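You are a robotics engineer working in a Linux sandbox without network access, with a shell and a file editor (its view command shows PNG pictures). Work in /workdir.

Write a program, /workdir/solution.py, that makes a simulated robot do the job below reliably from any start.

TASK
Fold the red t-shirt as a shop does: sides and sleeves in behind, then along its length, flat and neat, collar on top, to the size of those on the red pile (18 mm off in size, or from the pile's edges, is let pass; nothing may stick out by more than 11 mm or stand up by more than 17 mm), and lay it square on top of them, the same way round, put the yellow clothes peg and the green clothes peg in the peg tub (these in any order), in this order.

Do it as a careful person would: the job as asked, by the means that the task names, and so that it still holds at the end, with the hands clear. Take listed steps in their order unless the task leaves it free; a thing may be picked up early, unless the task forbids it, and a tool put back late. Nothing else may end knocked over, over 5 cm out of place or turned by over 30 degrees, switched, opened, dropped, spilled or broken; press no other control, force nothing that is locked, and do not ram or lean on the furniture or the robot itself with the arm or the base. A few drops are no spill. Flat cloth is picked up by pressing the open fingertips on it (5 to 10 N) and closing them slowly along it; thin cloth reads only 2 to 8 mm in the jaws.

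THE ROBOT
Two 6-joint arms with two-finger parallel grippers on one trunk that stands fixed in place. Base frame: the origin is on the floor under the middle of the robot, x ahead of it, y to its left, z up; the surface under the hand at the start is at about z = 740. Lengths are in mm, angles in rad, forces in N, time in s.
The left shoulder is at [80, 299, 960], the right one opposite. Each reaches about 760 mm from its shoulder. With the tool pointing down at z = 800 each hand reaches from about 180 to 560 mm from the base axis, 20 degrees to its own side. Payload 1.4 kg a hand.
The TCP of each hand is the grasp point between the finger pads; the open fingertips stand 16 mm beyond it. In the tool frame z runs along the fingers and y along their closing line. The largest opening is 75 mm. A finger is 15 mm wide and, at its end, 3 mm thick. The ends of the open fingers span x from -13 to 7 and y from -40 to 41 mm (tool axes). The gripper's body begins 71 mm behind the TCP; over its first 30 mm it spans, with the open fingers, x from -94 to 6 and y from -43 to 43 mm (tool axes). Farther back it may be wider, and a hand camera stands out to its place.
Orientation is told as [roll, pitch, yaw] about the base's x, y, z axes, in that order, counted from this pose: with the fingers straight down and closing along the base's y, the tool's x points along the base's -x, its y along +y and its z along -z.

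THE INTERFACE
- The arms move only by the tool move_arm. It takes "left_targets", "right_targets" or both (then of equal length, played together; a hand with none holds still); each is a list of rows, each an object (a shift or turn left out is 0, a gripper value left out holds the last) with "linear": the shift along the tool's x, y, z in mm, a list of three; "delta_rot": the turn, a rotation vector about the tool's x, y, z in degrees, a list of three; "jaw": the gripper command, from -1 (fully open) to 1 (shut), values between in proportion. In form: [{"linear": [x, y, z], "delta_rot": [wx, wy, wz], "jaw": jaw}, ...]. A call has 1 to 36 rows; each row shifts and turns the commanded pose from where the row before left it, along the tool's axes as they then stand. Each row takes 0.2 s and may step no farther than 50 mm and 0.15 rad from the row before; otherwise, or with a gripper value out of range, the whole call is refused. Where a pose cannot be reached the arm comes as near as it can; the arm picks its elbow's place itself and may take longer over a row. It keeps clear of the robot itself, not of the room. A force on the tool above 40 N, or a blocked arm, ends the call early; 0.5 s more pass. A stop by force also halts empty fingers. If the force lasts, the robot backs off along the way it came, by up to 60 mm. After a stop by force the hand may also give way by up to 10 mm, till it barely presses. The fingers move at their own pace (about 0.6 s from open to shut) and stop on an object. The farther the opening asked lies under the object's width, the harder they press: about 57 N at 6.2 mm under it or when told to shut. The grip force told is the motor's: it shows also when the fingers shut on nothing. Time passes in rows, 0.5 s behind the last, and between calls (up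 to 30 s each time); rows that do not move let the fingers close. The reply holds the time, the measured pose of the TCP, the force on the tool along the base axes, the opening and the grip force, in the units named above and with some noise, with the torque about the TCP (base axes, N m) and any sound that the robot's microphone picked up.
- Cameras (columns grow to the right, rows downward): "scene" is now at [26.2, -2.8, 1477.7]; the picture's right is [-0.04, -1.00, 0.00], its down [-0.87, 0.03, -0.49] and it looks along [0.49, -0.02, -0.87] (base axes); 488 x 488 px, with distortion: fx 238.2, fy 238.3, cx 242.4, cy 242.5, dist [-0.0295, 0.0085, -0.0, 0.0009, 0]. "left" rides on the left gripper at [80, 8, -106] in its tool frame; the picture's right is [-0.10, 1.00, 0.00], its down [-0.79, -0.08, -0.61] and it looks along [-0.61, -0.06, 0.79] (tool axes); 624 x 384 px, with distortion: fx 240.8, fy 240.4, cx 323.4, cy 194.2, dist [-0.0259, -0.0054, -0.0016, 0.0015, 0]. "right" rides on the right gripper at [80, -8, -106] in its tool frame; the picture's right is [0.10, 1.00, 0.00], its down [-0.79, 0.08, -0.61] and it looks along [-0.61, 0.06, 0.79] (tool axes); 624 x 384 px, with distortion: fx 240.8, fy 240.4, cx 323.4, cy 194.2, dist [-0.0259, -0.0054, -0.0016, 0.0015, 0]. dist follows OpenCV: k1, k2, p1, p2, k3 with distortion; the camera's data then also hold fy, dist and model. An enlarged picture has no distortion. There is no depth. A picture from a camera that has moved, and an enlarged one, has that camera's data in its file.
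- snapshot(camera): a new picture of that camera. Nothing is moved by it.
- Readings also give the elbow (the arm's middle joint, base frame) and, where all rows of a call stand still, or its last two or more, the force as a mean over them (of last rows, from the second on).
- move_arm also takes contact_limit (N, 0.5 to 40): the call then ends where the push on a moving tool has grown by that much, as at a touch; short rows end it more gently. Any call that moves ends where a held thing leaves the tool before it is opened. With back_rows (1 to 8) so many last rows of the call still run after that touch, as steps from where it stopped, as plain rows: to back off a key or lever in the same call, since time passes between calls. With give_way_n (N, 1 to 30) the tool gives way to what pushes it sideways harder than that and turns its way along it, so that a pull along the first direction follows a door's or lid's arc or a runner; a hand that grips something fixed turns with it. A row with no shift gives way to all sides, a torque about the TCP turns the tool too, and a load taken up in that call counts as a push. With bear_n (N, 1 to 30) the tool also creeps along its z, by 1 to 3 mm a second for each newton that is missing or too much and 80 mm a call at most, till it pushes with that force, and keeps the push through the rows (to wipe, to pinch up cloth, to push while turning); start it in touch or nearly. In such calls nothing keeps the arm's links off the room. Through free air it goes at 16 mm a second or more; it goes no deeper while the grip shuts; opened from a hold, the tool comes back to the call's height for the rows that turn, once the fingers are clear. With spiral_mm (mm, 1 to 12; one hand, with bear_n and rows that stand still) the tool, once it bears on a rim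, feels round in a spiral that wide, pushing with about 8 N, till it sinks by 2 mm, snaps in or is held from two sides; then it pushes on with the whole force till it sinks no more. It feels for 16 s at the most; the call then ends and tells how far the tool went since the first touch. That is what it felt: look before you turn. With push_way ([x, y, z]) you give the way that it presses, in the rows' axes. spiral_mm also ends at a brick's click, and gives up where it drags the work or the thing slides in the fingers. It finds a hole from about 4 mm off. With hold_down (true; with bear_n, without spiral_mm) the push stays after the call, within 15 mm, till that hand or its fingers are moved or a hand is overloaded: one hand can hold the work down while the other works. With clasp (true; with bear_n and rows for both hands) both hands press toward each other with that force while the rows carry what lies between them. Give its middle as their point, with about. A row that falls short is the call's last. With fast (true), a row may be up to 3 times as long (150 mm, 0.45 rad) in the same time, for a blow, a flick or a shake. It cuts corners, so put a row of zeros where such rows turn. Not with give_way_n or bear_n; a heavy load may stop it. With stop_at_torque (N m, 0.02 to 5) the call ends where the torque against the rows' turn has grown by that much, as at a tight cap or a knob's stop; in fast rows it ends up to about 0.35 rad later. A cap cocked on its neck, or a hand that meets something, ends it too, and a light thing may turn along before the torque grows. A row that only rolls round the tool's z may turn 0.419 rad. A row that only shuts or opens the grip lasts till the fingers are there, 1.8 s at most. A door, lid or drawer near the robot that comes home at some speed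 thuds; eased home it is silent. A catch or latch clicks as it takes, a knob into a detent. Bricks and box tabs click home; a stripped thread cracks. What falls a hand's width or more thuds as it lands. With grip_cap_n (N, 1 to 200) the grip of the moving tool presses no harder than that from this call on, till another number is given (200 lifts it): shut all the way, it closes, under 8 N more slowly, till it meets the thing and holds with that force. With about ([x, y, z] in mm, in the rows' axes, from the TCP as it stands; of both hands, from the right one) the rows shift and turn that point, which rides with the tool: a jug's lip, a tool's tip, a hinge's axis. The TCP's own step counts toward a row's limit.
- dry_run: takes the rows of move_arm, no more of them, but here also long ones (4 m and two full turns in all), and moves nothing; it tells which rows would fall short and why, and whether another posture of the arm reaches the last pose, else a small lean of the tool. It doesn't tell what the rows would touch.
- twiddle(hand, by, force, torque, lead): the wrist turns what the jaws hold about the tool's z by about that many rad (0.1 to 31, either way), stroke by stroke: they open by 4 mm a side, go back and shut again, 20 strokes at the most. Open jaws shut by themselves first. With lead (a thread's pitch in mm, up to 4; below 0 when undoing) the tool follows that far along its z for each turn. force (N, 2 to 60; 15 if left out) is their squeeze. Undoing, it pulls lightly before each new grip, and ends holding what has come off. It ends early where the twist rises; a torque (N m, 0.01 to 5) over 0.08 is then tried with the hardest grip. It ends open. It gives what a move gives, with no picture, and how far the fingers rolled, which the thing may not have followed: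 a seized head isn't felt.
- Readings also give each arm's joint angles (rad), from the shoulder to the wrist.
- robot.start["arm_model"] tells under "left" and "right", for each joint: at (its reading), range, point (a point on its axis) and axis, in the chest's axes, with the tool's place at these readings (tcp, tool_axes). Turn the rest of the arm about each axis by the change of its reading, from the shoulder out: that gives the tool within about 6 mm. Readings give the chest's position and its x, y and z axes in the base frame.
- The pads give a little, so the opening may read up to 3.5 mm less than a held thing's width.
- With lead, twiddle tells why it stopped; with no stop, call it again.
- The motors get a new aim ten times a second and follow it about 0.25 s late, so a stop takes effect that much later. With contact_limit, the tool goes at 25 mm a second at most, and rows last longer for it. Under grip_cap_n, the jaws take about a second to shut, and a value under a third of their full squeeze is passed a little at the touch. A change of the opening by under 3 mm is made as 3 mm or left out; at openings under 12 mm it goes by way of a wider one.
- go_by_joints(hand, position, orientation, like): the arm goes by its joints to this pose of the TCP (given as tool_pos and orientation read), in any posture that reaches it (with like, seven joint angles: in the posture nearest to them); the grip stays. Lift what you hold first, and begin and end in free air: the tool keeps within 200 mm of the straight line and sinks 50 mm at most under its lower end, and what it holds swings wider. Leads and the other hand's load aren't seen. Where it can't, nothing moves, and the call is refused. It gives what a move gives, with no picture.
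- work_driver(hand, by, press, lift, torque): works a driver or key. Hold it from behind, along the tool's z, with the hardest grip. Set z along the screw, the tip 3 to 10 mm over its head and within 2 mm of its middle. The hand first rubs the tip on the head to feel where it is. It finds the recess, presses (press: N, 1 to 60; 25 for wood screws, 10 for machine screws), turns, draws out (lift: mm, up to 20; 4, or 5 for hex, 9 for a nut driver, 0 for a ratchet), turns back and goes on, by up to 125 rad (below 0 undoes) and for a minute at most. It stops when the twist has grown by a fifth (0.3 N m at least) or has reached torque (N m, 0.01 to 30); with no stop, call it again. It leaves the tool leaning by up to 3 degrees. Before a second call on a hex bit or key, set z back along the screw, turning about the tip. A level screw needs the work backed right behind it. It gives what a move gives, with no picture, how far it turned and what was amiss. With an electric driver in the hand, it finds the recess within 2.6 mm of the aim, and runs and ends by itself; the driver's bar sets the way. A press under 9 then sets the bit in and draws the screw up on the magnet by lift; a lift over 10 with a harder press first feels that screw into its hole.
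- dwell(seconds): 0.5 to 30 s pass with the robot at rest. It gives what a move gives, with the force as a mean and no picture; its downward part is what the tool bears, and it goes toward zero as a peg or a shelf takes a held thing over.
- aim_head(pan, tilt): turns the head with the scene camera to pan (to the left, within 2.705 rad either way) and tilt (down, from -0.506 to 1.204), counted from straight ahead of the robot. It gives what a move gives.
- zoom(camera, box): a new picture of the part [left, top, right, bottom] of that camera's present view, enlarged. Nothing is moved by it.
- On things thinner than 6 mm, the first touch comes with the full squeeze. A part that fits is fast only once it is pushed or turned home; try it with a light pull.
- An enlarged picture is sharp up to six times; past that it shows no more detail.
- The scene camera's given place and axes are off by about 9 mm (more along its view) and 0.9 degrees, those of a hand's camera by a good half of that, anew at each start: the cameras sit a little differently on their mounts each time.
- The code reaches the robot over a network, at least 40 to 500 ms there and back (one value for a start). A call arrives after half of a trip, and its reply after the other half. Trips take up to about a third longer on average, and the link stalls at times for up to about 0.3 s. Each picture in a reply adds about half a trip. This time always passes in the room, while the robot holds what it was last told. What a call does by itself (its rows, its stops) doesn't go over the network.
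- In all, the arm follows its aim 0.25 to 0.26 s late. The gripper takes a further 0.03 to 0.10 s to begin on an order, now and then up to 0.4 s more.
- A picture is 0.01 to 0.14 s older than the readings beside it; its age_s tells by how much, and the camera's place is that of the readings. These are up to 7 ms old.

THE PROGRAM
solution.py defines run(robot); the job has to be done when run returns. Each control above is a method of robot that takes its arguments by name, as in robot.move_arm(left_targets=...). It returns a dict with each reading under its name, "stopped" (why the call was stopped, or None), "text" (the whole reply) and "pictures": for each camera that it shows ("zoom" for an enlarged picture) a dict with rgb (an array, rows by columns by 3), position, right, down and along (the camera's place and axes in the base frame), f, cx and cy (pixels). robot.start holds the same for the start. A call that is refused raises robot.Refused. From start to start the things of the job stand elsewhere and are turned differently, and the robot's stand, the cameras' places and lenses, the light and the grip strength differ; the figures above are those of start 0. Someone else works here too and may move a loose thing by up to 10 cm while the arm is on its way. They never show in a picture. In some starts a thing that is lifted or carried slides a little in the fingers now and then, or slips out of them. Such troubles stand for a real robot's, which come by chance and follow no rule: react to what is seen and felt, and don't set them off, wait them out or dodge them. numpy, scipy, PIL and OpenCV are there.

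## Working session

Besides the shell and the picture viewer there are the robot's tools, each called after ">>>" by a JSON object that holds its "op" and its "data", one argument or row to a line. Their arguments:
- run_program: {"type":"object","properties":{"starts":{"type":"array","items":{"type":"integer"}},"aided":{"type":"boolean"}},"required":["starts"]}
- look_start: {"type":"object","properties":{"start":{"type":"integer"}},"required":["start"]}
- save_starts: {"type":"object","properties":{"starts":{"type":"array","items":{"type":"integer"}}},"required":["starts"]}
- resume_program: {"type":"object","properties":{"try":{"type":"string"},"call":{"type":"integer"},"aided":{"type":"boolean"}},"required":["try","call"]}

Start 0 reads:
time_s: 0.0
left_tool_pos: [301.5, 290.9, 995.2]
left_orientation: [0.01, 0.01, -0.004]
left_wrist_force: [-0.5, 0.6, -0.1]
left_moment: [0.02, 0.03, 0.01]
left_width: 75.0
left_grasp_force: 0.1
left_joint angles: [0.037, 0.061, 0.0, 1.703, 1.388, 1.58, 0.035]
left_elbow: [96.0, 299.1, 1224.0]
right_tool_pos: [270.2, 9.8, 952.0]
right_orientation: [0.005, -0.002, 0.019]
right_wrist_force: [-1.3, -0.2, 0.5]
right_moment: [0.02, -0.03, -0.01]
right_width: 75.0
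right_grasp_force: 0.0
right_joint angles: [0.885, 0.506, 0.0, 1.299, 1.332, 1.569, 0.866]
right_elbow: [154.2, -184.9, 1190.9]
chest position: [0.0, -0.2, 960.0]
chest axes: [[1.0, -0.0002, 0.0], [0.0002, 1.0, 0.0], [0.0, 0.0, 1.0]]
head pan, tilt: [-0.038, 1.058]
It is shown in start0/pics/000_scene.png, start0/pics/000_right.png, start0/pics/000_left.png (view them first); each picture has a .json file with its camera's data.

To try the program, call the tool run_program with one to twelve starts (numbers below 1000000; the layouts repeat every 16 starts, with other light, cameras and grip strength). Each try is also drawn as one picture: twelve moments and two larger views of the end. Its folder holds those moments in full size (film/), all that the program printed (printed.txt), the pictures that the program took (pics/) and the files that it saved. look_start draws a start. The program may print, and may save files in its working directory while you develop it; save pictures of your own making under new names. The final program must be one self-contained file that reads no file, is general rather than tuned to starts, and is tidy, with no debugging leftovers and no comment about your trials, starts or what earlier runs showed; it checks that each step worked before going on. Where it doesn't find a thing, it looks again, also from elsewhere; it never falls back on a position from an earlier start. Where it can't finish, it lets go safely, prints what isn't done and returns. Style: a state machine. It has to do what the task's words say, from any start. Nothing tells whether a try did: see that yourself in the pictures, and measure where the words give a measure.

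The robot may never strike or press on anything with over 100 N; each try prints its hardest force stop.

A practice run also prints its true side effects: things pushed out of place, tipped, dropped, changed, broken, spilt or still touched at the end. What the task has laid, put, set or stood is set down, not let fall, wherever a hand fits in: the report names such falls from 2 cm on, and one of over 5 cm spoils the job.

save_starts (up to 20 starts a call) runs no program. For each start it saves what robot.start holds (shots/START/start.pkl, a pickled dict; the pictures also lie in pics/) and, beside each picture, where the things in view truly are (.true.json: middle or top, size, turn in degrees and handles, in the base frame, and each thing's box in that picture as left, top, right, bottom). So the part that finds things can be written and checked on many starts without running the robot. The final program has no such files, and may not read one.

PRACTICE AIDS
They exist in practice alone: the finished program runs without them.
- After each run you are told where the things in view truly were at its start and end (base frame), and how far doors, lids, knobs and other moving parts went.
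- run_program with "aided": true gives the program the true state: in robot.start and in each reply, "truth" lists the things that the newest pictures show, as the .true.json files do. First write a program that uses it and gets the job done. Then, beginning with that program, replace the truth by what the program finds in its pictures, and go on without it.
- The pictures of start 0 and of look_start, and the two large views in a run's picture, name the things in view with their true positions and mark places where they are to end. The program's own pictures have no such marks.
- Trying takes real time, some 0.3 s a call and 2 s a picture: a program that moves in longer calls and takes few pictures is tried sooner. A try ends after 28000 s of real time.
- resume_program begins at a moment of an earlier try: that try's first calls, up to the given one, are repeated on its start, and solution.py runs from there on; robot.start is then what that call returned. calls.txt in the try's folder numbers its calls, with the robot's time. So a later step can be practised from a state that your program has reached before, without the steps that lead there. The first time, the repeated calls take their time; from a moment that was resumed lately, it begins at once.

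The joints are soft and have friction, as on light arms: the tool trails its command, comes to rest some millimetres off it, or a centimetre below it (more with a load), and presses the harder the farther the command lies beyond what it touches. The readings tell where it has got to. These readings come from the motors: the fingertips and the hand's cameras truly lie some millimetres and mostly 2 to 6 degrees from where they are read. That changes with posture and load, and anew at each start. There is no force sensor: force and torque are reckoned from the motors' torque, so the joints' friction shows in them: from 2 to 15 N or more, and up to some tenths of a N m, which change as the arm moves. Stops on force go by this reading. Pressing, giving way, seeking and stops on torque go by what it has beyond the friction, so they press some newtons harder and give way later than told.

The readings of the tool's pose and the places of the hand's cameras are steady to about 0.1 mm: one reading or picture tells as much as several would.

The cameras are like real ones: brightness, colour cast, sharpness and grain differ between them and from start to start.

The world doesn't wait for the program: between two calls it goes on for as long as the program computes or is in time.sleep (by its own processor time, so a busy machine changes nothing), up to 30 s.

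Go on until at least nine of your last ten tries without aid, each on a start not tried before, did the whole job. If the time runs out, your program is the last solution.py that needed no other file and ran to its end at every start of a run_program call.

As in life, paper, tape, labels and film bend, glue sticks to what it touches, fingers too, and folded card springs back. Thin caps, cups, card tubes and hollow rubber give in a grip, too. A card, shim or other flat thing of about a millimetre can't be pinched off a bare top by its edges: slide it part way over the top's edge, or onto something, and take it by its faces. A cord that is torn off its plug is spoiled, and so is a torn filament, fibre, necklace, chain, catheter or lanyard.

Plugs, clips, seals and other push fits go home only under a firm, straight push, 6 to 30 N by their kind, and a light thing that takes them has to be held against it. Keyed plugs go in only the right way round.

```bash
cd /workdir; ls -laR . | head -50; cat start0/pics/*.json; nproc; free -g; python3 -c "import cv2, scipy, numpy; print(cv2.__version__, scipy.__version__, numpy.__version__)"
```

```text
.:
total 16
drwxr-xr-x  4 agent agent 4096 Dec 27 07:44 .
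drwxr-xr-x 22 root  root  4096 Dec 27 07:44 ..
drwxr-xr-x  2 agent agent 4096 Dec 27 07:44 pics
drwxr-xr-x  3 agent agent 4096 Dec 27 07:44 start0

./pics:
total 8
drwxr-xr-x 2 agent agent 4096 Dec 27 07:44 .
drwxr-xr-x 4 agent agent 4096 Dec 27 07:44 ..

./start0:
total 12
drwxr-xr-x 3 agent agent 4096 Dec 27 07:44 .
drwxr-xr-x 4 agent agent 4096 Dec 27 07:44 ..
drwxr-xr-x 2 agent agent 4096 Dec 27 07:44 pics

./start0/pics:
total 876
drwxr-xr-x 2 agent agent   4096 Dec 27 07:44 .
drwxr-xr-x 3 agent agent   4096 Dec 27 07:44 ..
-rw-r--r-- 1 agent agent    275 Jan  1  1970 000_left.json
-rw-r--r-- 1 agent agent 273665 Jan  1  1970 000_left.png
-rw-r--r-- 1 agent agent    273 Jan  1  1970 000_right.json
-rw-r--r-- 1 agent agent 294932 Jan  1  1970 000_right.png
-rw-r--r-- 1 agent agent    269 Jan  1  1970 000_scene.json
-rw-r--r-- 1 agent agent 300587 Jan  1  1970 000_scene.png
{"position": [223.0, 298.3, 1102.5], "right": [0.1016, 0.9948, 0.0086], "down": [0.7923, -0.0862, 0.604], "along": [0.6016, -0.0547, -0.797], "f": 240.8, "cx": 323.4, "cy": 194.2, "fy": 240.4, "dist": [-0.0259, -0.0054, -0.0016, 0.0015, 0], "model": "radial", "age_s": 0.033}{"position": [190.7, 1.1, 1057.6], "right": [-0.1154, 0.9934, 0.0044], "down": [0.7841, 0.0883, 0.6144], "along": [0.6098, 0.0743, -0.789], "f": 240.8, "cx": 323.4, "cy": 194.2, "fy": 240.4, "dist": [-0.0259, -0.0054, -0.0016, 0.0015, 0], "model": "radial", "age_s": 0.042}{"position": [26.2, -2.8, 1477.7], "right": [-0.0386, -0.9993, 0.0], "down": [-0.8704, 0.0336, -0.4913], "along": [0.4909, -0.019, -0.871], "f": 238.2, "cx": 242.4, "cy": 242.5, "fy": 238.3, "dist": [-0.0295, 0.0085, -0.0, 0.0009, 0], "model": "radial", "age_s": 0.045}2
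               total        used        free      shared  buff/cache   available
Mem:               3           0           3           0           0           3
Swap:              0           0           0
4.12.0 1.16.1 2.3.5
```

View /workdir/start0/pics/000_scene.png

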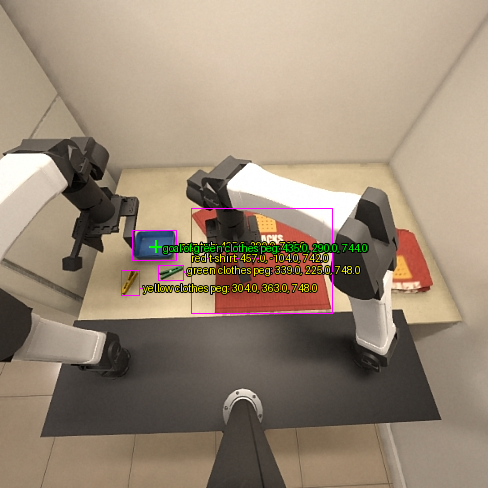

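View /workdir/start0/pics/000_right.png

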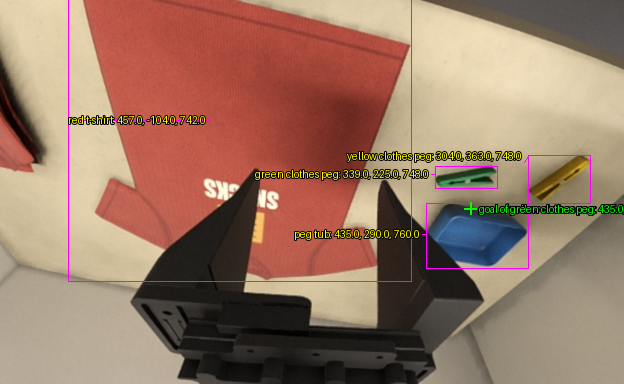

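View /workdir/start0/pics/000_left.png

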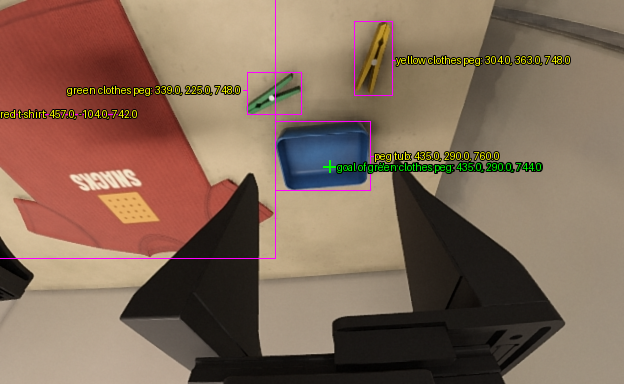

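>>> {"op": "save_starts", "data": {
  "starts": [0,1,2,3,4,5,6,7,8,9,10,11,12,13,14,15]
}}

```text
shots/0: start.pkl, pics/000_scene.true.json, pics/000_right.true.json, pics/000_left.true.json
shots/1: start.pkl, pics/000_scene.true.json, pics/000_right.true.json, pics/000_left.true.json
shots/2: start.pkl, pics/000_scene.true.json, pics/000_right.true.json, pics/000_left.true.json
shots/3: start.pkl, pics/000_scene.true.json, pics/000_right.true.json, pics/000_left.true.json
shots/4: start.pkl, pics/000_scene.true.json, pics/000_right.true.json, pics/000_left.true.json
shots/5: start.pkl, pics/000_scene.true.json, pics/000_right.true.json, pics/000_left.true.json
shots/6: start.pkl, pics/000_scene.true.json, pics/000_right.true.json, pics/000_left.true.json
shots/7: start.pkl, pics/000_scene.true.json, pics/000_right.true.json, pics/000_left.true.json
shots/8: start.pkl, pics/000_scene.true.json, pics/000_right.true.json, pics/000_left.true.json
shots/9: start.pkl, pics/000_scene.true.json, pics/000_right.true.json, pics/000_left.true.json
shots/10: start.pkl, pics/000_scene.true.json, pics/000_right.true.json, pics/000_left.true.json
shots/11: start.pkl, pics/000_scene.true.json, pics/000_right.true.json, pics/000_left.true.json
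shots/12: start.pkl, pics/000_scene.true.json, pics/000_right.true.json, pics/000_left.true.json
shots/13: start.pkl, pics/000_scene.true.json, pics/000_right.true.json, pics/000_left.true.json
shots/14: start.pkl, pics/000_scene.true.json, pics/000_right.true.json, pics/000_left.true.json
shots/15: start.pkl, pics/000_scene.true.json, pics/000_right.true.json, pics/000_left.true.json
```

>>> {"op": "look_start", "data": {
  "start": 1
}}

```text
time_s: 0.0
left_tool_pos: [305.7, 127.8, 977.7]
left_orientation: [-0.011, 0.0, -0.016]
left_wrist_force: [-0.5, 0.0, 0.2]
left_moment: [0.0, -0.01, 0.0]
left_width: 74.9
left_grasp_force: 0.1
left_joint angles: [0.534, 0.244, 0.0, 1.559, 1.333, 1.562, 0.518]
left_elbow: [132.0, 257.0, 1215.9]
right_tool_pos: [256.7, -86.5, 995.5]
right_orientation: [0.0, 0.002, 0.014]
right_wrist_force: [-0.8, -0.1, -0.2]
right_moment: [0.0, 0.0, 0.03]
right_width: 74.9
right_grasp_force: 0.1
right_joint angles: [0.726, 0.194, 0.0, 1.552, 1.398, 1.569, 0.712]
right_elbow: [112.9, -252.9, 1218.9]
chest position: [-0.2, 0.0, 960.1]
chest axes: [[1.0, -0.0002, 0.0], [0.0002, 1.0, 0.0], [0.0, 0.0, 1.0]]
head pan, tilt: [-0.407, 1.194]
pictures: runs/002_start1/pics/000_scene.png, runs/002_start1/pics/000_right.png, runs/002_start1/pics/000_left.png
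```

```bash
cd /workdir; ls shots/0 shots/0/pics pics runs/*; cat shots/0/pics/*.true.json; python3 -c "
import pickle
d=pickle.load(open('shots/0/start.pkl','rb'))
for k,v in d.items():
    if k=='pictures':
        for c,p in v.items(): print(c,{a:(b if a!='rgb' else b.shape) for a,b in p.items()})
    else: print(k,':',v)
"
python3 -c "
from PIL import Image
for c,(w,h),n in (('scene',(488,488),4),):
  for part in range(2):
    im=Image.new('RGB',(w*4,h*2))
    for i in range(8):
        im.paste(Image.open(f'shots/{i+8*part}/pics/000_{c}.png'),((i%4)*w,(i//4)*h))
    im.save(f'/tmp/m{part}.png')
"
```

```text
pics:

runs/002_start1:
pics

shots/0:
pics
start.pkl

shots/0/pics:
000_left.json
000_left.png
000_left.true.json
000_right.json
000_right.png
000_right.true.json
000_scene.json
000_scene.png
000_scene.true.json
{"time_s": 0.0, "things": [{"name": "red t-shirt", "centre": [457.0, -104.0, 742.0], "corners": [[584.0, -378.0, 742.0], [584.0, 170.0, 742.0], [197.0, 78.0, 742.0], [197.0, -286.0, 743.0]], "top_z": 748.0, "own_corners": [[197.0, 78.0, 742.0], [197.0, -286.0, 743.0], [584.0, -378.0, 742.0], [584.0, 170.0, 742.0]], "lies_open": 1.0, "neck": [681.0, -104.0, 742.0], "box": [-20, -30, 275, 258]}, {"name": "yellow clothes peg", "centre": [304.0, 363.0, 748.0], "size": [80.0, 23.0, 16.0], "yaw": 162.0, "tilt": 0, "foot_top_z": [740.0, 756.0], "box": [354, 21, 392, 95]}, {"name": "tub", "top": [435.0, 290.0, 744.0], "size": [123.0, 88.0], "yaw": -90.0}, {"name": "green clothes peg", "centre": [339.0, 225.0, 748.0], "size": [80.0, 23.0, 16.0], "yaw": -67.0, "tilt": 0, "foot_top_z": [740.0, 756.0], "box": [247, 72, 301, 114]}, {"name": "peg tub", "centre": [435.0, 290.0, 760.0], "size": [135.0, 100.0, 40.0], "yaw": -90.0, "tilt": 0, "foot_top_z": [740.0, 780.0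], "box": [275, 121, 370, 190]}]}{"time_s": 0.0, "things": [{"name": "red t-shirt", "centre": [457.0, -104.0, 742.0], "corners": [[584.0, -378.0, 742.0], [584.0, 170.0, 742.0], [197.0, 78.0, 742.0], [197.0, -286.0, 743.0]], "top_z": 748.0, "own_corners": [[197.0, 78.0, 742.0], [197.0, -286.0, 743.0], [584.0, -378.0, 742.0], [584.0, 170.0, 742.0]], "lies_open": 1.0, "neck": [681.0, -104.0, 742.0], "box": [68, -37, 411, 281]}, {"name": "yellow clothes peg", "centre": [304.0, 363.0, 748.0], "size": [80.0, 23.0, 16.0], "yaw": 162.0, "tilt": 0, "foot_top_z": [740.0, 756.0], "box": [528, 155, 590, 203]}, {"name": "tub", "top": [435.0, 290.0, 744.0], "size": [123.0, 88.0], "yaw": -90.0}, {"name": "green clothes peg", "centre": [339.0, 225.0, 748.0], "size": [80.0, 23.0, 16.0], "yaw": -67.0, "tilt": 0, "foot_top_z": [740.0, 756.0], "box": [435, 166, 497, 188]}, {"name": "peg tub", "centre": [435.0, 290.0, 760.0], "size": [135.0, 100.0, 40.0], "yaw": -90.0, "tilt": 0, "foot_top_z": [740.0, 780.0], "box": [426, 203, 528, 268]}]}{"time_s": 0.0, "things": [{"name": "red t-shirt", "centre": [457.0, -104.0, 742.0], "corners": [[584.0, -378.0, 742.0], [584.0, 170.0, 742.0], [197.0, 78.0, 742.0], [197.0, -286.0, 743.0]], "top_z": 748.0, "own_corners": [[197.0, 78.0, 742.0], [197.0, -286.0, 743.0], [584.0, -378.0, 742.0], [584.0, 170.0, 742.0]], "lies_open": 1.0, "neck": [681.0, -104.0, 742.0], "box": [191, 208, 332, 313]}, {"name": "yellow clothes peg", "centre": [304.0, 363.0, 748.0], "size": [80.0, 23.0, 16.0], "yaw": 162.0, "tilt": 0, "foot_top_z": [740.0, 756.0], "box": [121, 270, 139, 295]}, {"name": "tub", "top": [435.0, 290.0, 744.0], "size": [123.0, 88.0], "yaw": -90.0}, {"name": "green clothes peg", "centre": [339.0, 225.0, 748.0], "size": [80.0, 23.0, 16.0], "yaw": -67.0, "tilt":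 0, "foot_top_z": [740.0, 756.0], "box": [158, 265, 183, 280]}, {"name": "peg tub", "centre": [435.0, 290.0, 760.0], "size": [135.0, 100.0, 40.0], "yaw": -90.0, "tilt": 0, "foot_top_z": [740.0, 780.0], "box": [132, 230, 176, 260]}]}stopped : None
text : time_s: 0.0
left_tool_pos: [301.5, 290.9, 995.2]
left_orientation: [0.01, 0.01, -0.004]
left_wrist_force: [-0.5, 0.6, -0.1]
left_moment: [0.02, 0.03, 0.01]
left_width: 75.0
left_grasp_force: 0.1
left_joint angles: [0.037, 0.061, 0.0, 1.703, 1.388, 1.58, 0.035]
left_elbow: [96.0, 299.1, 1224.0]
right_tool_pos: [270.2, 9.8, 952.0]
right_orientation: [0.005, -0.002, 0.019]
right_wrist_force: [-1.3, -0.2, 0.5]
right_moment: [0.02, -0.03, -0.01]
right_width: 75.0
right_grasp_force: 0.0
right_joint angles: [0.885, 0.506, 0.0, 1.299, 1.332, 1.569, 0.866]
right_elbow: [154.2, -184.9, 1190.9]
chest position: [0.0, -0.2, 960.0]
chest axes: [[1.0, -0.0002, 0.0], [0.0002, 1.0, 0.0], [0.0, 0.0, 1.0]]
head pan, tilt: [-0.038, 1.058]
time_s : 0.0
left_tool_pos : [301.5, 290.9, 995.2]
left_orientation : [0.01, 0.01, -0.004]
left_wrist_force : [-0.5, 0.6, -0.1]
left_moment : [0.02, 0.03, 0.01]
left_width : 75.0
left_grasp_force : 0.1
left_joint angles : [0.037, 0.061, 0.0, 1.703, 1.388, 1.58, 0.035]
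left_elbow : [96.0, 299.1, 1224.0]
right_tool_pos : [270.2, 9.8, 952.0]
right_orientation : [0.005, -0.002, 0.019]
right_wrist_force : [-1.3, -0.2, 0.5]
right_moment : [0.02, -0.03, -0.01]
right_width : 75.0
right_grasp_force : 0.0
right_joint angles : [0.885, 0.506, 0.0, 1.299, 1.332, 1.569, 0.866]
right_elbow : [154.2, -184.9, 1190.9]
chest position : [0.0, -0.2, 960.0]
chest axes : [[1.0, -0.0002, 0.0], [0.0002, 1.0, 0.0], [0.0, 0.0, 1.0]]
head pan, tilt : [-0.038, 1.058]
scene {'position': array([  26.2,   -2.8, 1477.7]), 'right': array([-0.0386, -0.9993,  0.    ]), 'down': array([-0.8704,  0.0336, -0.4913]), 'along': array([ 0.4909, -0.019 , -0.871 ]), 'f': 238.2, 'cx': 242.4, 'cy': 242.5, 'fy': 238.3, 'dist': array([-0.0295,  0.0085, -0.    ,  0.0009,  0.    ]), 'model': 'radial', 'age_s': 0.045, 'rgb': (488, 488, 3)}
right {'position': array([ 190.7,    1.1, 1057.6]), 'right': array([-0.1154,  0.9934,  0.0044]), 'down': array([0.7841, 0.0883, 0.6144]), 'along': array([ 0.6098,  0.0743, -0.789 ]), 'f': 240.8, 'cx': 323.4, 'cy': 194.2, 'fy': 240.4, 'dist': array([-0.0259, -0.0054, -0.0016,  0.0015,  0.    ]), 'model': 'radial', 'age_s': 0.042, 'rgb': (384, 624, 3)}
left {'position': array([ 223. ,  298.3, 1102.5]), 'right': array([0.1016, 0.9948, 0.0086]), 'down': array([ 0.7923, -0.0862,  0.604 ]), 'along': array([ 0.6016, -0.0547, -0.797 ]), 'f': 240.8, 'cx': 323.4, 'cy': 194.2, 'fy': 240.4, 'dist': array([-0.0259, -0.0054, -0.0016,  0.0015,  0.    ]), 'model': 'radial', 'age_s': 0.033, 'rgb': (384, 624, 3)}
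arm_model : {'left': {'at': [0.03735, 0.06144, 0.0, 1.70344, 1.38719, 1.5804, 0.03473], 'range': [[-2.58309, 3.01942], [-1.53589, 2.05949], [0.0, 0.0], [0.03491, 3.05433], [-1.53589, 1.53589], [0.03491, 3.10669], [-2.05949, 2.05949]], 'point': [[60.0, 300.0, -40.9], [80.0, 299.2, 0.0], [80.0, 299.2, 0.0], [96.2, 298.6, 263.5], [348.0, 289.2, 275.2], [386.7, 287.8, 200.8], [346.8, 289.6, 165.9]], 'axis': [[0.0, 0.0, -1.0], [0.0374, 0.9993, 0.0], [0.0, 0.0, 0.0], [0.0374, 0.9993, 0.0], [0.0374, 0.9993, 0.0], [0.9992, -0.0374, -0.0103], [0.01, -0.0099, 0.9999]], 'slides': [False, False, False, False, False, False, False], 'tcp': [301.5, 291.0, 35.3], 'tool_axes': [[-0.9999, 0.0027, 0.01], [0.0028, 0.9999, 0.0099], [-0.01, 0.0099, -0.9999]]}, 'right': {'at': [0.88453, 0.50632, 0.0, 1.29852, 1.33169, 1.56888, 0.86499], 'range': [[-2.58309, 3.01942], [-1.53589, 2.05949], [0.0, 0.0], [0.03491, 3.05433], [-1.53589, 1.53589], [0.03491, 3.10669], [-2.05949, 2.05949]], 'point': [[60.0, -300.0, -40.9], [72.7, -284.5, 0.0], [72.7, -284.5, 0.0], [153.8, -185.5, 230.9], [313.6, 9.7, 232.4], [338.9, 40.5, 158.6], [313.9, 10.1, 123.1]], 'axis': [[0.0, 0.0, 1.0], [-0.7736, 0.6337, 0.0], [0.0, 0.0, 0.0], [-0.7736, 0.6337, 0.0], [-0.7736, 0.6337, 0.0], [-0.6337, -0.7736, -0.0049], [0.0017, 0.005, -1.0]], 'slides': [False, False, False, False, False, False, False], 'tcp': [270.2, 9.9, -8.0], 'tool_axes': [[-0.9998, -0.0195, -0.0018], [-0.0195, 0.9998, 0.0049], [0.0017, 0.005, -1.0]]}}
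```

View /tmp/m0.png

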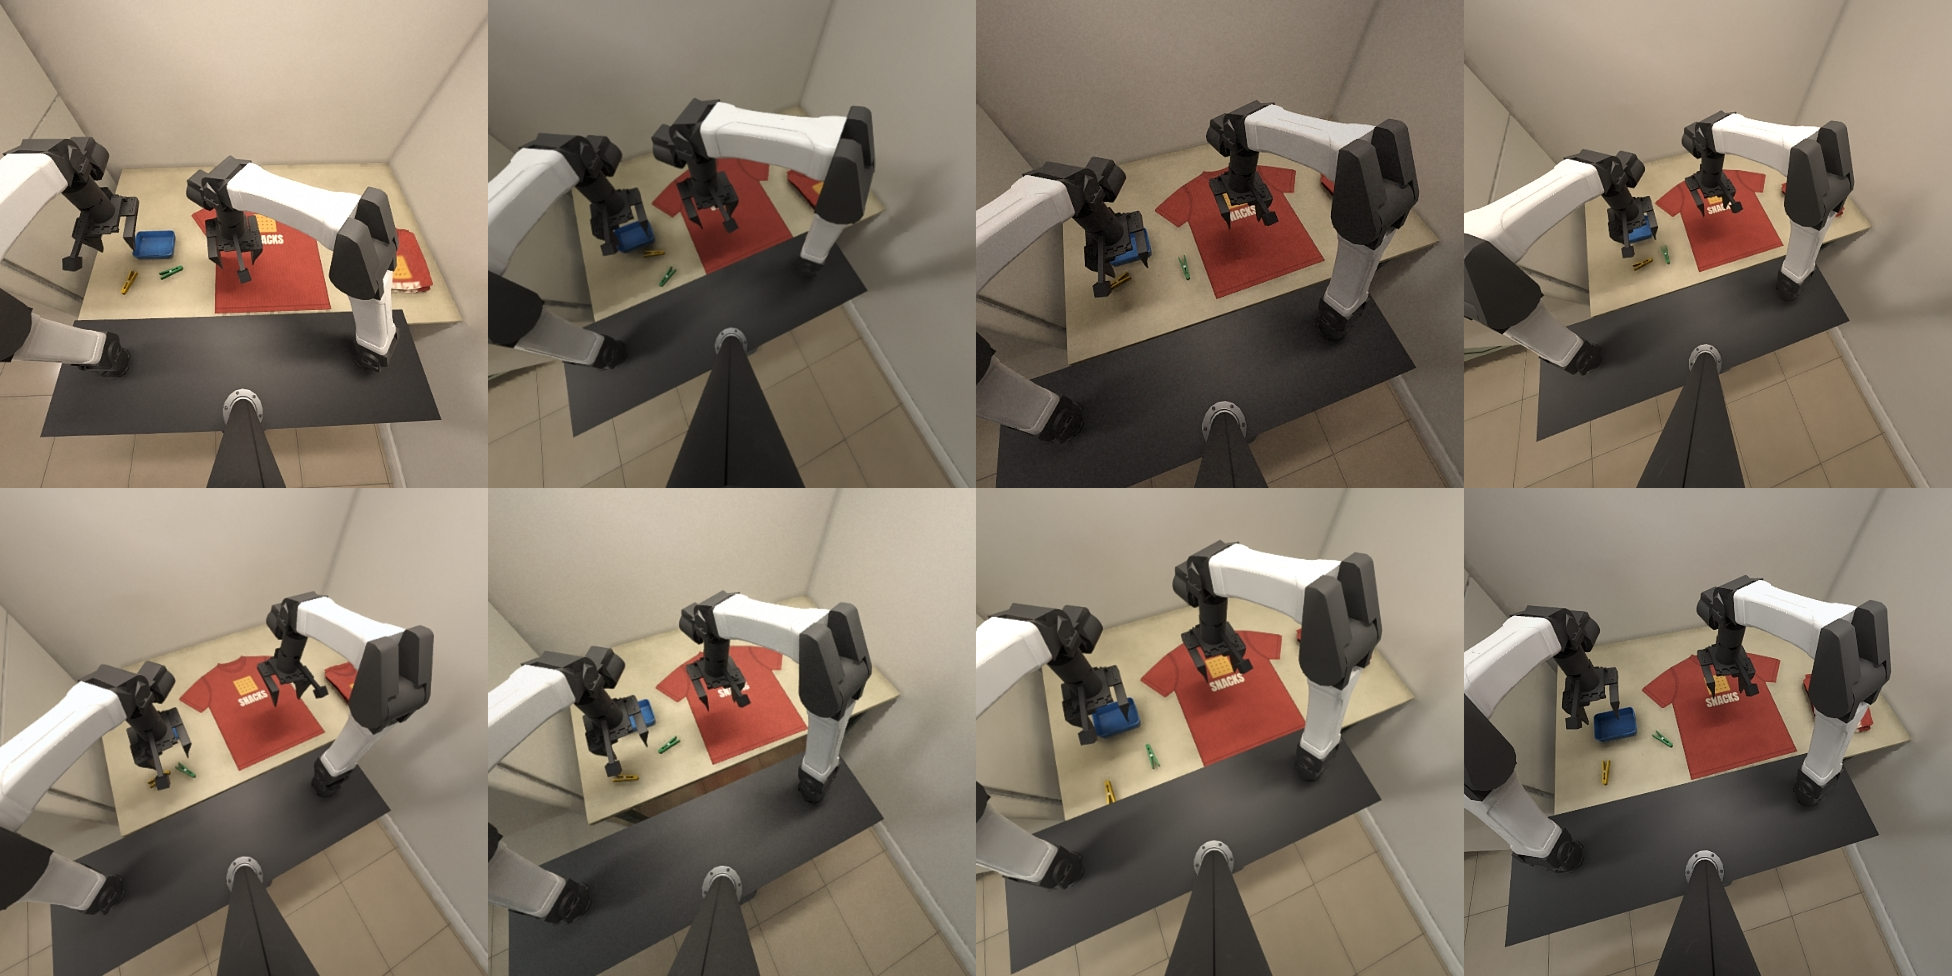

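View /tmp/m1.png

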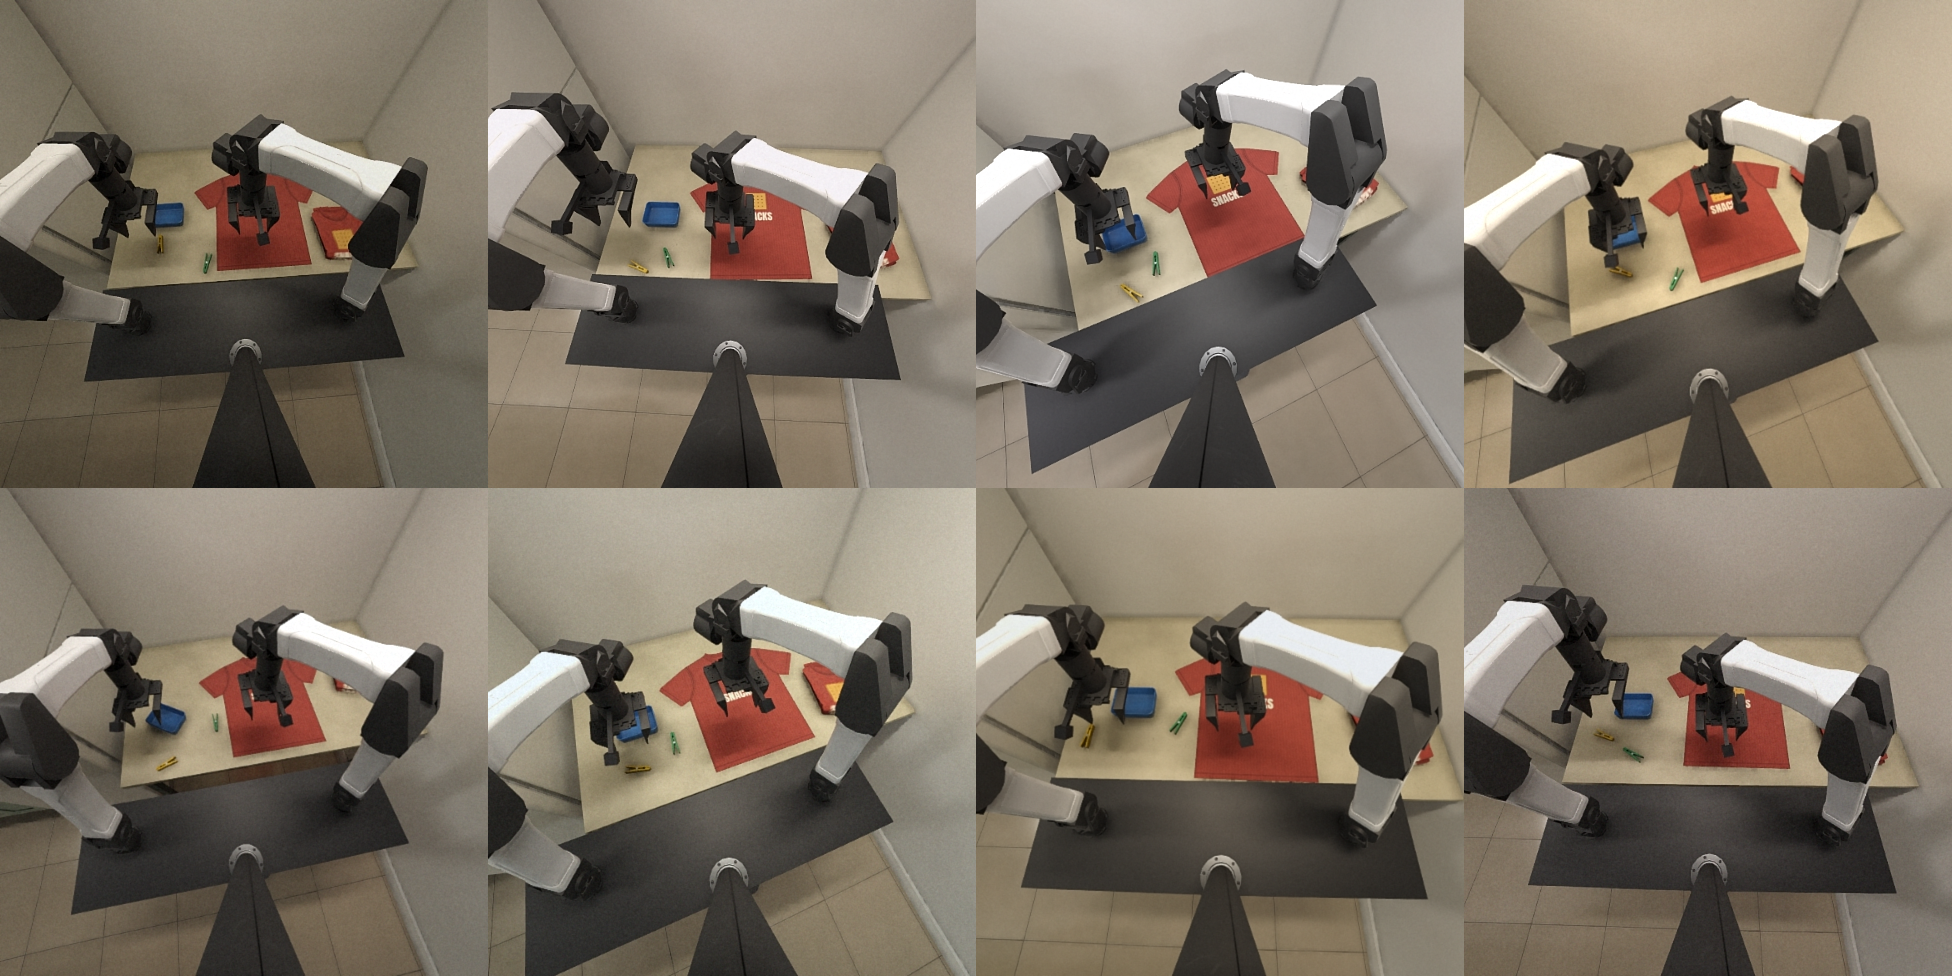

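```bash
cd /workdir; python3 -c "
import json,pickle,numpy as np
for i in range(16):
    T={}
    for c in ('scene','left','right'):
        for t in json.load(open(f'shots/{i}/pics/000_{c}.true.json'))['things']:
            T[t['name']]=t
    d=pickle.load(open(f'shots/{i}/start.pkl','rb'))
    print('---',i, d['pictures']['scene']['position'], d['pictures']['scene']['f'],d['pictures']['scene']['rgb'].shape, d['pictures']['left']['f'],d['pictures']['left']['rgb'].shape)
    for n,t in T.items():
        if 'shirt' in n: print(' ',n,t['centre'],t['own_corners'],t['neck'],t['top_z'])
        else: print(' ',n,t.get('centre',t.get('top')),t['size'],t['yaw'])
"
```

```text
--- 0 [  26.2   -2.8 1477.7] 238.2 (488, 488, 3) 240.8 (384, 624, 3)
  red t-shirt [457.0, -104.0, 742.0] [[197.0, 78.0, 742.0], [197.0, -286.0, 743.0], [584.0, -378.0, 742.0], [584.0, 170.0, 742.0]] [681.0, -104.0, 742.0] 748.0
  yellow clothes peg [304.0, 363.0, 748.0] [80.0, 23.0, 16.0] 162.0
  tub [435.0, 290.0, 744.0] [123.0, 88.0] -90.0
  green clothes peg [339.0, 225.0, 748.0] [80.0, 23.0, 16.0] -67.0
  peg tub [435.0, 290.0, 760.0] [135.0, 100.0, 40.0] -90.0
--- 1 [  10.1  -24.3 1468.6] 201.9 (488, 488, 3) 240.8 (384, 624, 3)
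  red t-shirt [448.0, -185.0, 742.0] [[186.0, -6.0, 742.0], [191.0, -371.0, 743.0], [578.0, -458.0, 742.0], [571.0, 91.0, 742.0]] [672.0, -182.0, 742.0] 748.0
  yellow clothes peg [345.0, 145.0, 748.0] [80.0, 23.0, 16.0] -109.0
  tub [435.0, 190.0, 744.0] [123.0, 88.0] -90.0
  green clothes peg [238.0, 128.0, 748.0] [80.0, 23.0, 16.0] 124.0
  peg tub [435.0, 190.0, 760.0] [135.0, 100.0, 40.0] -90.0
--- 2 [  21.   -22.4 1476.3] 258.6 (488, 488, 3) 240.8 (384, 624, 3)
  red t-shirt [507.0, -250.0, 742.0] [[242.0, -75.0, 742.0], [253.0, -439.0, 743.0], [641.0, -521.0, 742.0], [626.0, 28.0, 742.0]] [731.0, -244.0, 742.0] 748.0
  yellow clothes peg [382.0, 193.0, 748.0] [80.0, 23.0, 16.0] 110.0
  tub [485.0, 140.0, 744.0] [123.0, 88.0] -90.0
  green clothes peg [364.0, -13.0, 748.0] [80.0, 23.0, 16.0] -179.0
  peg tub [485.0, 140.0, 760.0] [135.0, 100.0, 40.0] -90.0
--- 3 [  18.9  -21.  1474.1] 190.1 (488, 488, 3) 240.8 (384, 624, 3)
  red t-shirt [494.0, -245.0, 742.0] [[234.0, -63.0, 742.0], [234.0, -427.0, 743.0], [621.0, -520.0, 743.0], [621.0, 29.0, 743.0]] [718.0, -245.0, 742.0] 747.0
  yellow clothes peg [335.0, 137.0, 748.0] [80.0, 23.0, 16.0] -81.0
  tub [485.0, 140.0, 744.0] [123.0, 88.0] -90.0
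  green clothes peg [342.0, 43.0, 748.0] [80.0, 23.0, 16.0] -178.0
  peg tub [485.0, 140.0, 760.0] [135.0, 100.0, 40.0] -90.0
--- 4 [  16.6  -29.2 1474.9] 222.6 (488, 488, 3) 240.8 (384, 624, 3)
  red t-shirt [494.0, -295.0, 742.0] [[234.0, -113.0, 742.0], [234.0, -477.0, 743.0], [621.0, -569.0, 743.0], [621.0, -21.0, 743.0]] [718.0, -295.0, 742.0] 747.0
  yellow clothes peg [322.0, 144.0, 748.0] [80.0, 23.0, 16.0] -77.0
  tub [485.0, 90.0, 744.0] [123.0, 88.0] -90.0
  green clothes peg [310.0, 54.0, 748.0] [80.0, 23.0, 16.0] -146.0
  peg tub [485.0, 90.0, 760.0] [135.0, 100.0, 40.0] -90.0
--- 5 [  18.5  -28.8 1476.3] 236.6 (488, 488, 3) 240.8 (384, 624, 3)
  red t-shirt [524.0, -289.0, 742.0] [[270.0, -99.0, 742.0], [259.0, -464.0, 743.0], [642.0, -567.0, 743.0], [659.0, -19.0, 742.0]] [748.0, -296.0, 742.0] 748.0
  yellow clothes peg [337.0, 168.0, 748.0] [80.0, 23.0, 16.0] -113.0
  tub [535.0, 90.0, 744.0] [123.0, 88.0] -90.0
  green clothes peg [391.0, 12.0, 748.0] [80.0, 23.0, 16.0] 108.0
  peg tub [535.0, 90.0, 760.0] [135.0, 100.0, 40.0] -90.0
--- 6 [  10.6  -23.5 1468.8] 239.7 (488, 488, 3) 240.8 (384, 624, 3)
  red t-shirt [444.0, -245.0, 742.0] [[184.0, -63.0, 742.0], [184.0, -427.0, 743.0], [571.0, -520.0, 743.0], [571.0, 29.0, 743.0]] [668.0, -245.0, 742.0] 747.0
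  yellow clothes peg [217.0, 217.0, 748.0] [80.0, 23.0, 16.0] -1.0
  tub [435.0, 140.0, 744.0] [123.0, 88.0] -90.0
  green clothes peg [281.0, 74.0, 748.0] [80.0, 23.0, 16.0] 4.0
  peg tub [435.0, 140.0, 760.0] [135.0, 100.0, 40.0] -90.0
--- 7 [  18.   -16.  1472.3] 234.7 (488, 488, 3) 240.8 (384, 624, 3)
  red t-shirt [459.0, -194.0, 742.0] [[196.0, -17.0, 742.0], [203.0, -382.0, 743.0], [591.0, -466.0, 743.0], [580.0, 83.0, 742.0]] [683.0, -189.0, 742.0] 748.0
  yellow clothes peg [282.0, 242.0, 748.0] [80.0, 23.0, 16.0] 173.0
  tub [435.0, 190.0, 744.0] [123.0, 88.0] -90.0
  green clothes peg [350.0, 44.0, 748.0] [80.0, 23.0, 16.0] -141.0
  peg tub [435.0, 190.0, 760.0] [135.0, 100.0, 40.0] -90.0
--- 8 [  21.1   -4.6 1473.3] 197.1 (488, 488, 3) 240.8 (384, 624, 3)
  red t-shirt [494.0, -95.0, 742.0] [[234.0, 87.0, 742.0], [234.0, -277.0, 743.0], [621.0, -370.0, 743.0], [621.0, 179.0, 743.0]] [718.0, -95.0, 742.0] 747.0
  yellow clothes peg [362.0, 314.0, 748.0] [80.0, 23.0, 16.0] 3.0
  tub [485.0, 290.0, 744.0] [123.0, 88.0] -90.0
  green clothes peg [265.0, 125.0, 748.0] [80.0, 23.0, 16.0] 168.0
  peg tub [485.0, 290.0, 760.0] [135.0, 100.0, 40.0] -90.0Traceback (most recent call last):
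  File "<string>", line 11, in <module>
    if 'shirt' in n: print(' ',n,t['centre'],t['own_corners'],t['neck'],t['top_z'])
                                             ~^^^^^^^^^^^^^^^
KeyError: 'own_corners'
```

```bash
cd /workdir; python3 -c "
import json,pickle,numpy as np
for i in range(9,16):
    T={}
    for c in ('scene','left','right'):
        for t in json.load(open(f'shots/{i}/pics/000_{c}.true.json'))['things']:
            T[t['name']]=t
    d=pickle.load(open(f'shots/{i}/start.pkl','rb'))
    print('---',i, d['pictures']['scene']['position'], d['pictures']['scene']['f'],d['pictures']['scene']['rgb'].shape, d['pictures']['left']['f'],d['pictures']['left']['rgb'].shape)
    for n,t in T.items():
        if 'shirt' in n: print(' ',t)
        else: print(' ',n,t.get('centre',t.get('top')),t['size'],t['yaw'])
"
```

```text
--- 9 [  18.1    2.  1470.9] 205.5 (488, 488, 3) 240.8 (384, 624, 3)
  {'name': 'red t-shirt', 'centre': [454.0, -89.0, 742.0], 'corners': [[593.0, -357.0, 742.0], [568.0, 191.0, 742.0], [186.0, 82.0, 742.0], [203.0, -283.0, 743.0]], 'top_z': 748.0, 'own_corners': [[186.0, 82.0, 742.0], [203.0, -283.0, 743.0], [593.0, -357.0, 742.0], [568.0, 191.0, 742.0]], 'lies_open': 1.0, 'neck': [678.0, -79.0, 742.0], 'box': [49, -2, 388, 282]}
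  yellow clothes peg [219.0, 344.0, 748.0] [80.0, 23.0, 16.0] -113.0
  tub [435.0, 290.0, 744.0] [123.0, 88.0] -90.0
  green clothes peg [264.0, 244.0, 748.0] [80.0, 23.0, 16.0] 26.0
  peg tub [435.0, 290.0, 760.0] [135.0, 100.0, 40.0] -90.0
--- 10 [  11.1  -24.6 1469.5] 230.0 (488, 488, 3) 240.8 (384, 624, 3)
  {'name': 'red t-shirt', 'centre': [444.0, -245.0, 742.0], 'corners': [[571.0, -520.0, 743.0], [571.0, 29.0, 743.0], [184.0, -63.0, 742.0], [184.0, -427.0, 743.0]], 'top_z': 747.0, 'own_corners': [[184.0, -63.0, 742.0], [184.0, -427.0, 743.0], [571.0, -520.0, 743.0], [571.0, 29.0, 743.0]], 'lies_open': 1.0, 'neck': [668.0, -245.0, 742.0], 'box': [39, -36, 432, 248]}
  yellow clothes peg [241.0, 176.0, 748.0] [80.0, 23.0, 16.0] 33.0
  tub [435.0, 140.0, 744.0] [123.0, 88.0] -90.0
  green clothes peg [301.0, 75.0, 748.0] [80.0, 23.0, 16.0] -15.0
  peg tub [435.0, 140.0, 760.0] [135.0, 100.0, 40.0] -90.0
--- 11 [  18.9  -22.3 1474.5] 232.6 (488, 488, 3) 240.8 (384, 624, 3)
  {'name': 'red t-shirt', 'centre': [494.0, -245.0, 742.0], 'corners': [[621.0, -520.0, 743.0], [621.0, 29.0, 743.0], [234.0, -63.0, 742.0], [234.0, -427.0, 743.0]], 'top_z': 747.0, 'own_corners': [[234.0, -63.0, 742.0], [234.0, -427.0, 743.0], [621.0, -520.0, 743.0], [621.0, 29.0, 743.0]], 'lies_open': 1.0, 'neck': [718.0, -245.0, 742.0], 'box': [52, -36, 432, 267]}
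  yellow clothes peg [349.0, 176.0, 748.0] [80.0, 23.0, 16.0] -128.0
  tub [485.0, 140.0, 744.0] [123.0, 88.0] -90.0
  green clothes peg [269.0, 12.0, 748.0] [80.0, 23.0, 16.0] 141.0
  peg tub [485.0, 140.0, 760.0] [135.0, 100.0, 40.0] -90.0
--- 12 [  23.1  -12.7 1475.9] 208.5 (488, 488, 3) 240.8 (384, 624, 3)
  {'name': 'red t-shirt', 'centre': [544.0, -195.0, 742.0], 'corners': [[671.0, -470.0, 743.0], [671.0, 79.0, 743.0], [284.0, -13.0, 742.0], [284.0, -377.0, 743.0]], 'top_z': 747.0, 'own_corners': [[284.0, -13.0, 742.0], [284.0, -377.0, 743.0], [671.0, -470.0, 743.0], [671.0, 79.0, 743.0]], 'lies_open': 1.0, 'neck': [768.0, -195.0, 742.0], 'box': [115, 31, 405, 271]}
  yellow clothes peg [299.0, 234.0, 748.0] [80.0, 23.0, 16.0] 112.0
  tub [486.0, 226.0, 744.0] [123.0, 88.0] 57.0
  green clothes peg [440.0, 34.0, 748.0] [80.0, 23.0, 16.0] 178.0
  peg tub [486.0, 226.0, 760.0] [135.0, 100.0, 40.0] 57.0
--- 13 [  18.   -23.4 1474.1] 239.1 (488, 488, 3) 240.8 (384, 624, 3)
  {'name': 'red t-shirt', 'centre': [494.0, -245.0, 742.0], 'corners': [[621.0, -520.0, 743.0], [621.0, 29.0, 743.0], [234.0, -63.0, 742.0], [234.0, -427.0, 743.0]], 'top_z': 747.0, 'own_corners': [[234.0, -63.0, 742.0], [234.0, -427.0, 743.0], [621.0, -520.0, 743.0], [621.0, 29.0, 743.0]], 'lies_open': 1.0, 'neck': [718.0, -245.0, 742.0], 'box': [106, 12, 400, 276]}
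  yellow clothes peg [330.0, 168.0, 748.0] [80.0, 23.0, 16.0] -107.0
  tub [485.0, 140.0, 744.0] [123.0, 88.0] -90.0
  green clothes peg [379.0, 36.0, 748.0] [80.0, 23.0, 16.0] -4.0
  peg tub [485.0, 140.0, 760.0] [135.0, 100.0, 40.0] -90.0
--- 14 [  17.7    1.6 1470.5] 252.9 (488, 488, 3) 240.8 (384, 624, 3)
  {'name': 'red t-shirt', 'centre': [452.0, -103.0, 742.0], 'corners': [[573.0, -380.0, 743.0], [584.0, 169.0, 742.0], [196.0, 84.0, 742.0], [189.0, -281.0, 743.0]], 'top_z': 748.0, 'own_corners': [[196.0, 84.0, 742.0], [189.0, -281.0, 743.0], [573.0, -380.0, 743.0], [584.0, 169.0, 742.0]], 'lies_open': 1.0, 'neck': [676.0, -108.0, 742.0], 'box': [86, -36, 434, 278]}
  yellow clothes peg [323.0, 427.0, 748.0] [80.0, 23.0, 16.0] -7.0
  tub [435.0, 290.0, 744.0] [123.0, 88.0] -90.0
  green clothes peg [373.0, 141.0, 748.0] [80.0, 23.0, 16.0] -29.0
  peg tub [435.0, 290.0, 760.0] [135.0, 100.0, 40.0] -90.0
--- 15 [  22.3    1.6 1474.3] 224.2 (488, 488, 3) 240.8 (384, 624, 3)
  {'name': 'red t-shirt', 'centre': [515.0, -94.0, 742.0], 'corners': [[637.0, -371.0, 742.0], [647.0, 178.0, 742.0], [259.0, 93.0, 742.0], [252.0, -272.0, 743.0]], 'top_z': 748.0, 'own_corners': [[259.0, 93.0, 742.0], [252.0, -272.0, 743.0], [637.0, -371.0, 742.0], [647.0, 178.0, 742.0]], 'lies_open': 1.0, 'neck': [739.0, -98.0, 742.0], 'box': [125, 39, 431, 294]}
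  yellow clothes peg [366.0, 388.0, 748.0] [80.0, 23.0, 16.0] -112.0
  tub [485.0, 290.0, 744.0] [123.0, 88.0] -90.0
  green clothes peg [297.0, 273.0, 748.0] [80.0, 23.0, 16.0] 60.0
  peg tub [485.0, 290.0, 760.0] [135.0, 100.0, 40.0] -90.0
```

```bash
cd /workdir; cat > solution.py <<'EOF'
import numpy as np, pickle, time
from scipy.spatial.transform import Rotation as Ro
R0=np.diag([-1.,1,-1])
def rot(rpy): return Ro.from_euler('xyz',rpy).as_matrix()@R0
def rows(p0,Ra,p1,Rb,n):
    out=[];R=Ra;p=np.array(p0,float)
    rv=Ro.from_matrix(Ra.T@Rb).as_rotvec()/n
    d=(np.array(p1)-p)/n
    for i in range(n):
        out.append({'linear':list(R.T@d),'delta_rot':list(np.degrees(rv))})
        R=R@Ro.from_rotvec(rv).as_matrix()
    return out
def run(robot):
    s=robot.start
    t=time.time()
    r=robot.move_arm(left_targets=rows(s['left_tool_pos'],rot(s['left_orientation']),[250,520,1000],rot([0,0,0.6]),14),
       right_targets=rows(s['right_tool_pos'],rot(s['right_orientation']),[150,-650,1050],rot([0,0,-1.0]),14))
    print(r['text'],list(r['pictures']),time.time()-t)
    r=robot.aim_head(pan=-0.3,tilt=1.0)
    print(r['text'],list(r['pictures']),time.time()-t)
    r=robot.snapshot(camera='scene')
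    print(r['text'],list(r['pictures']),time.time()-t)
    r=robot.zoom(camera='scene',box=[150,130,350,330])
    print(r['text'],{k:{a:(b if a!='rgb' else b.shape) for a,b in v.items()} for k,v in r['pictures'].items()},time.time()-t)
    r=robot.zoom(camera='scene',box=[300,150,420,270])
    print(time.time()-t)
    r=robot.move_arm(left_targets=[{}]*3)
    print(r['text'],list(r['pictures']),time.time()-t)
    r=robot.move_arm(left_targets=[{}]*3)
    print(r['text'],list(r['pictures']),time.time()-t)
    r=robot.move_arm(right_targets=rows(r['right_tool_pos'],rot(r['right_orientation']),[400,-520,950],rot([0,0,-0.3]),14))
    print(r['text'],list(r['pictures']),time.time()-t)
    r=robot.snapshot(camera='right')
    r=robot.zoom(camera='right',box=[100,0,500,250])
    print(r['text'],{k:{a:(b if a!='rgb' else b.shape) for a,b in v.items()} for k,v in r['pictures'].items()},time.time()-t)
    r=robot.dry_run(right_targets=[{'linear':[-400,0,150]}])
    print(r)
    print(s.get('truth'))
EOF
```

```text
(no output)
```

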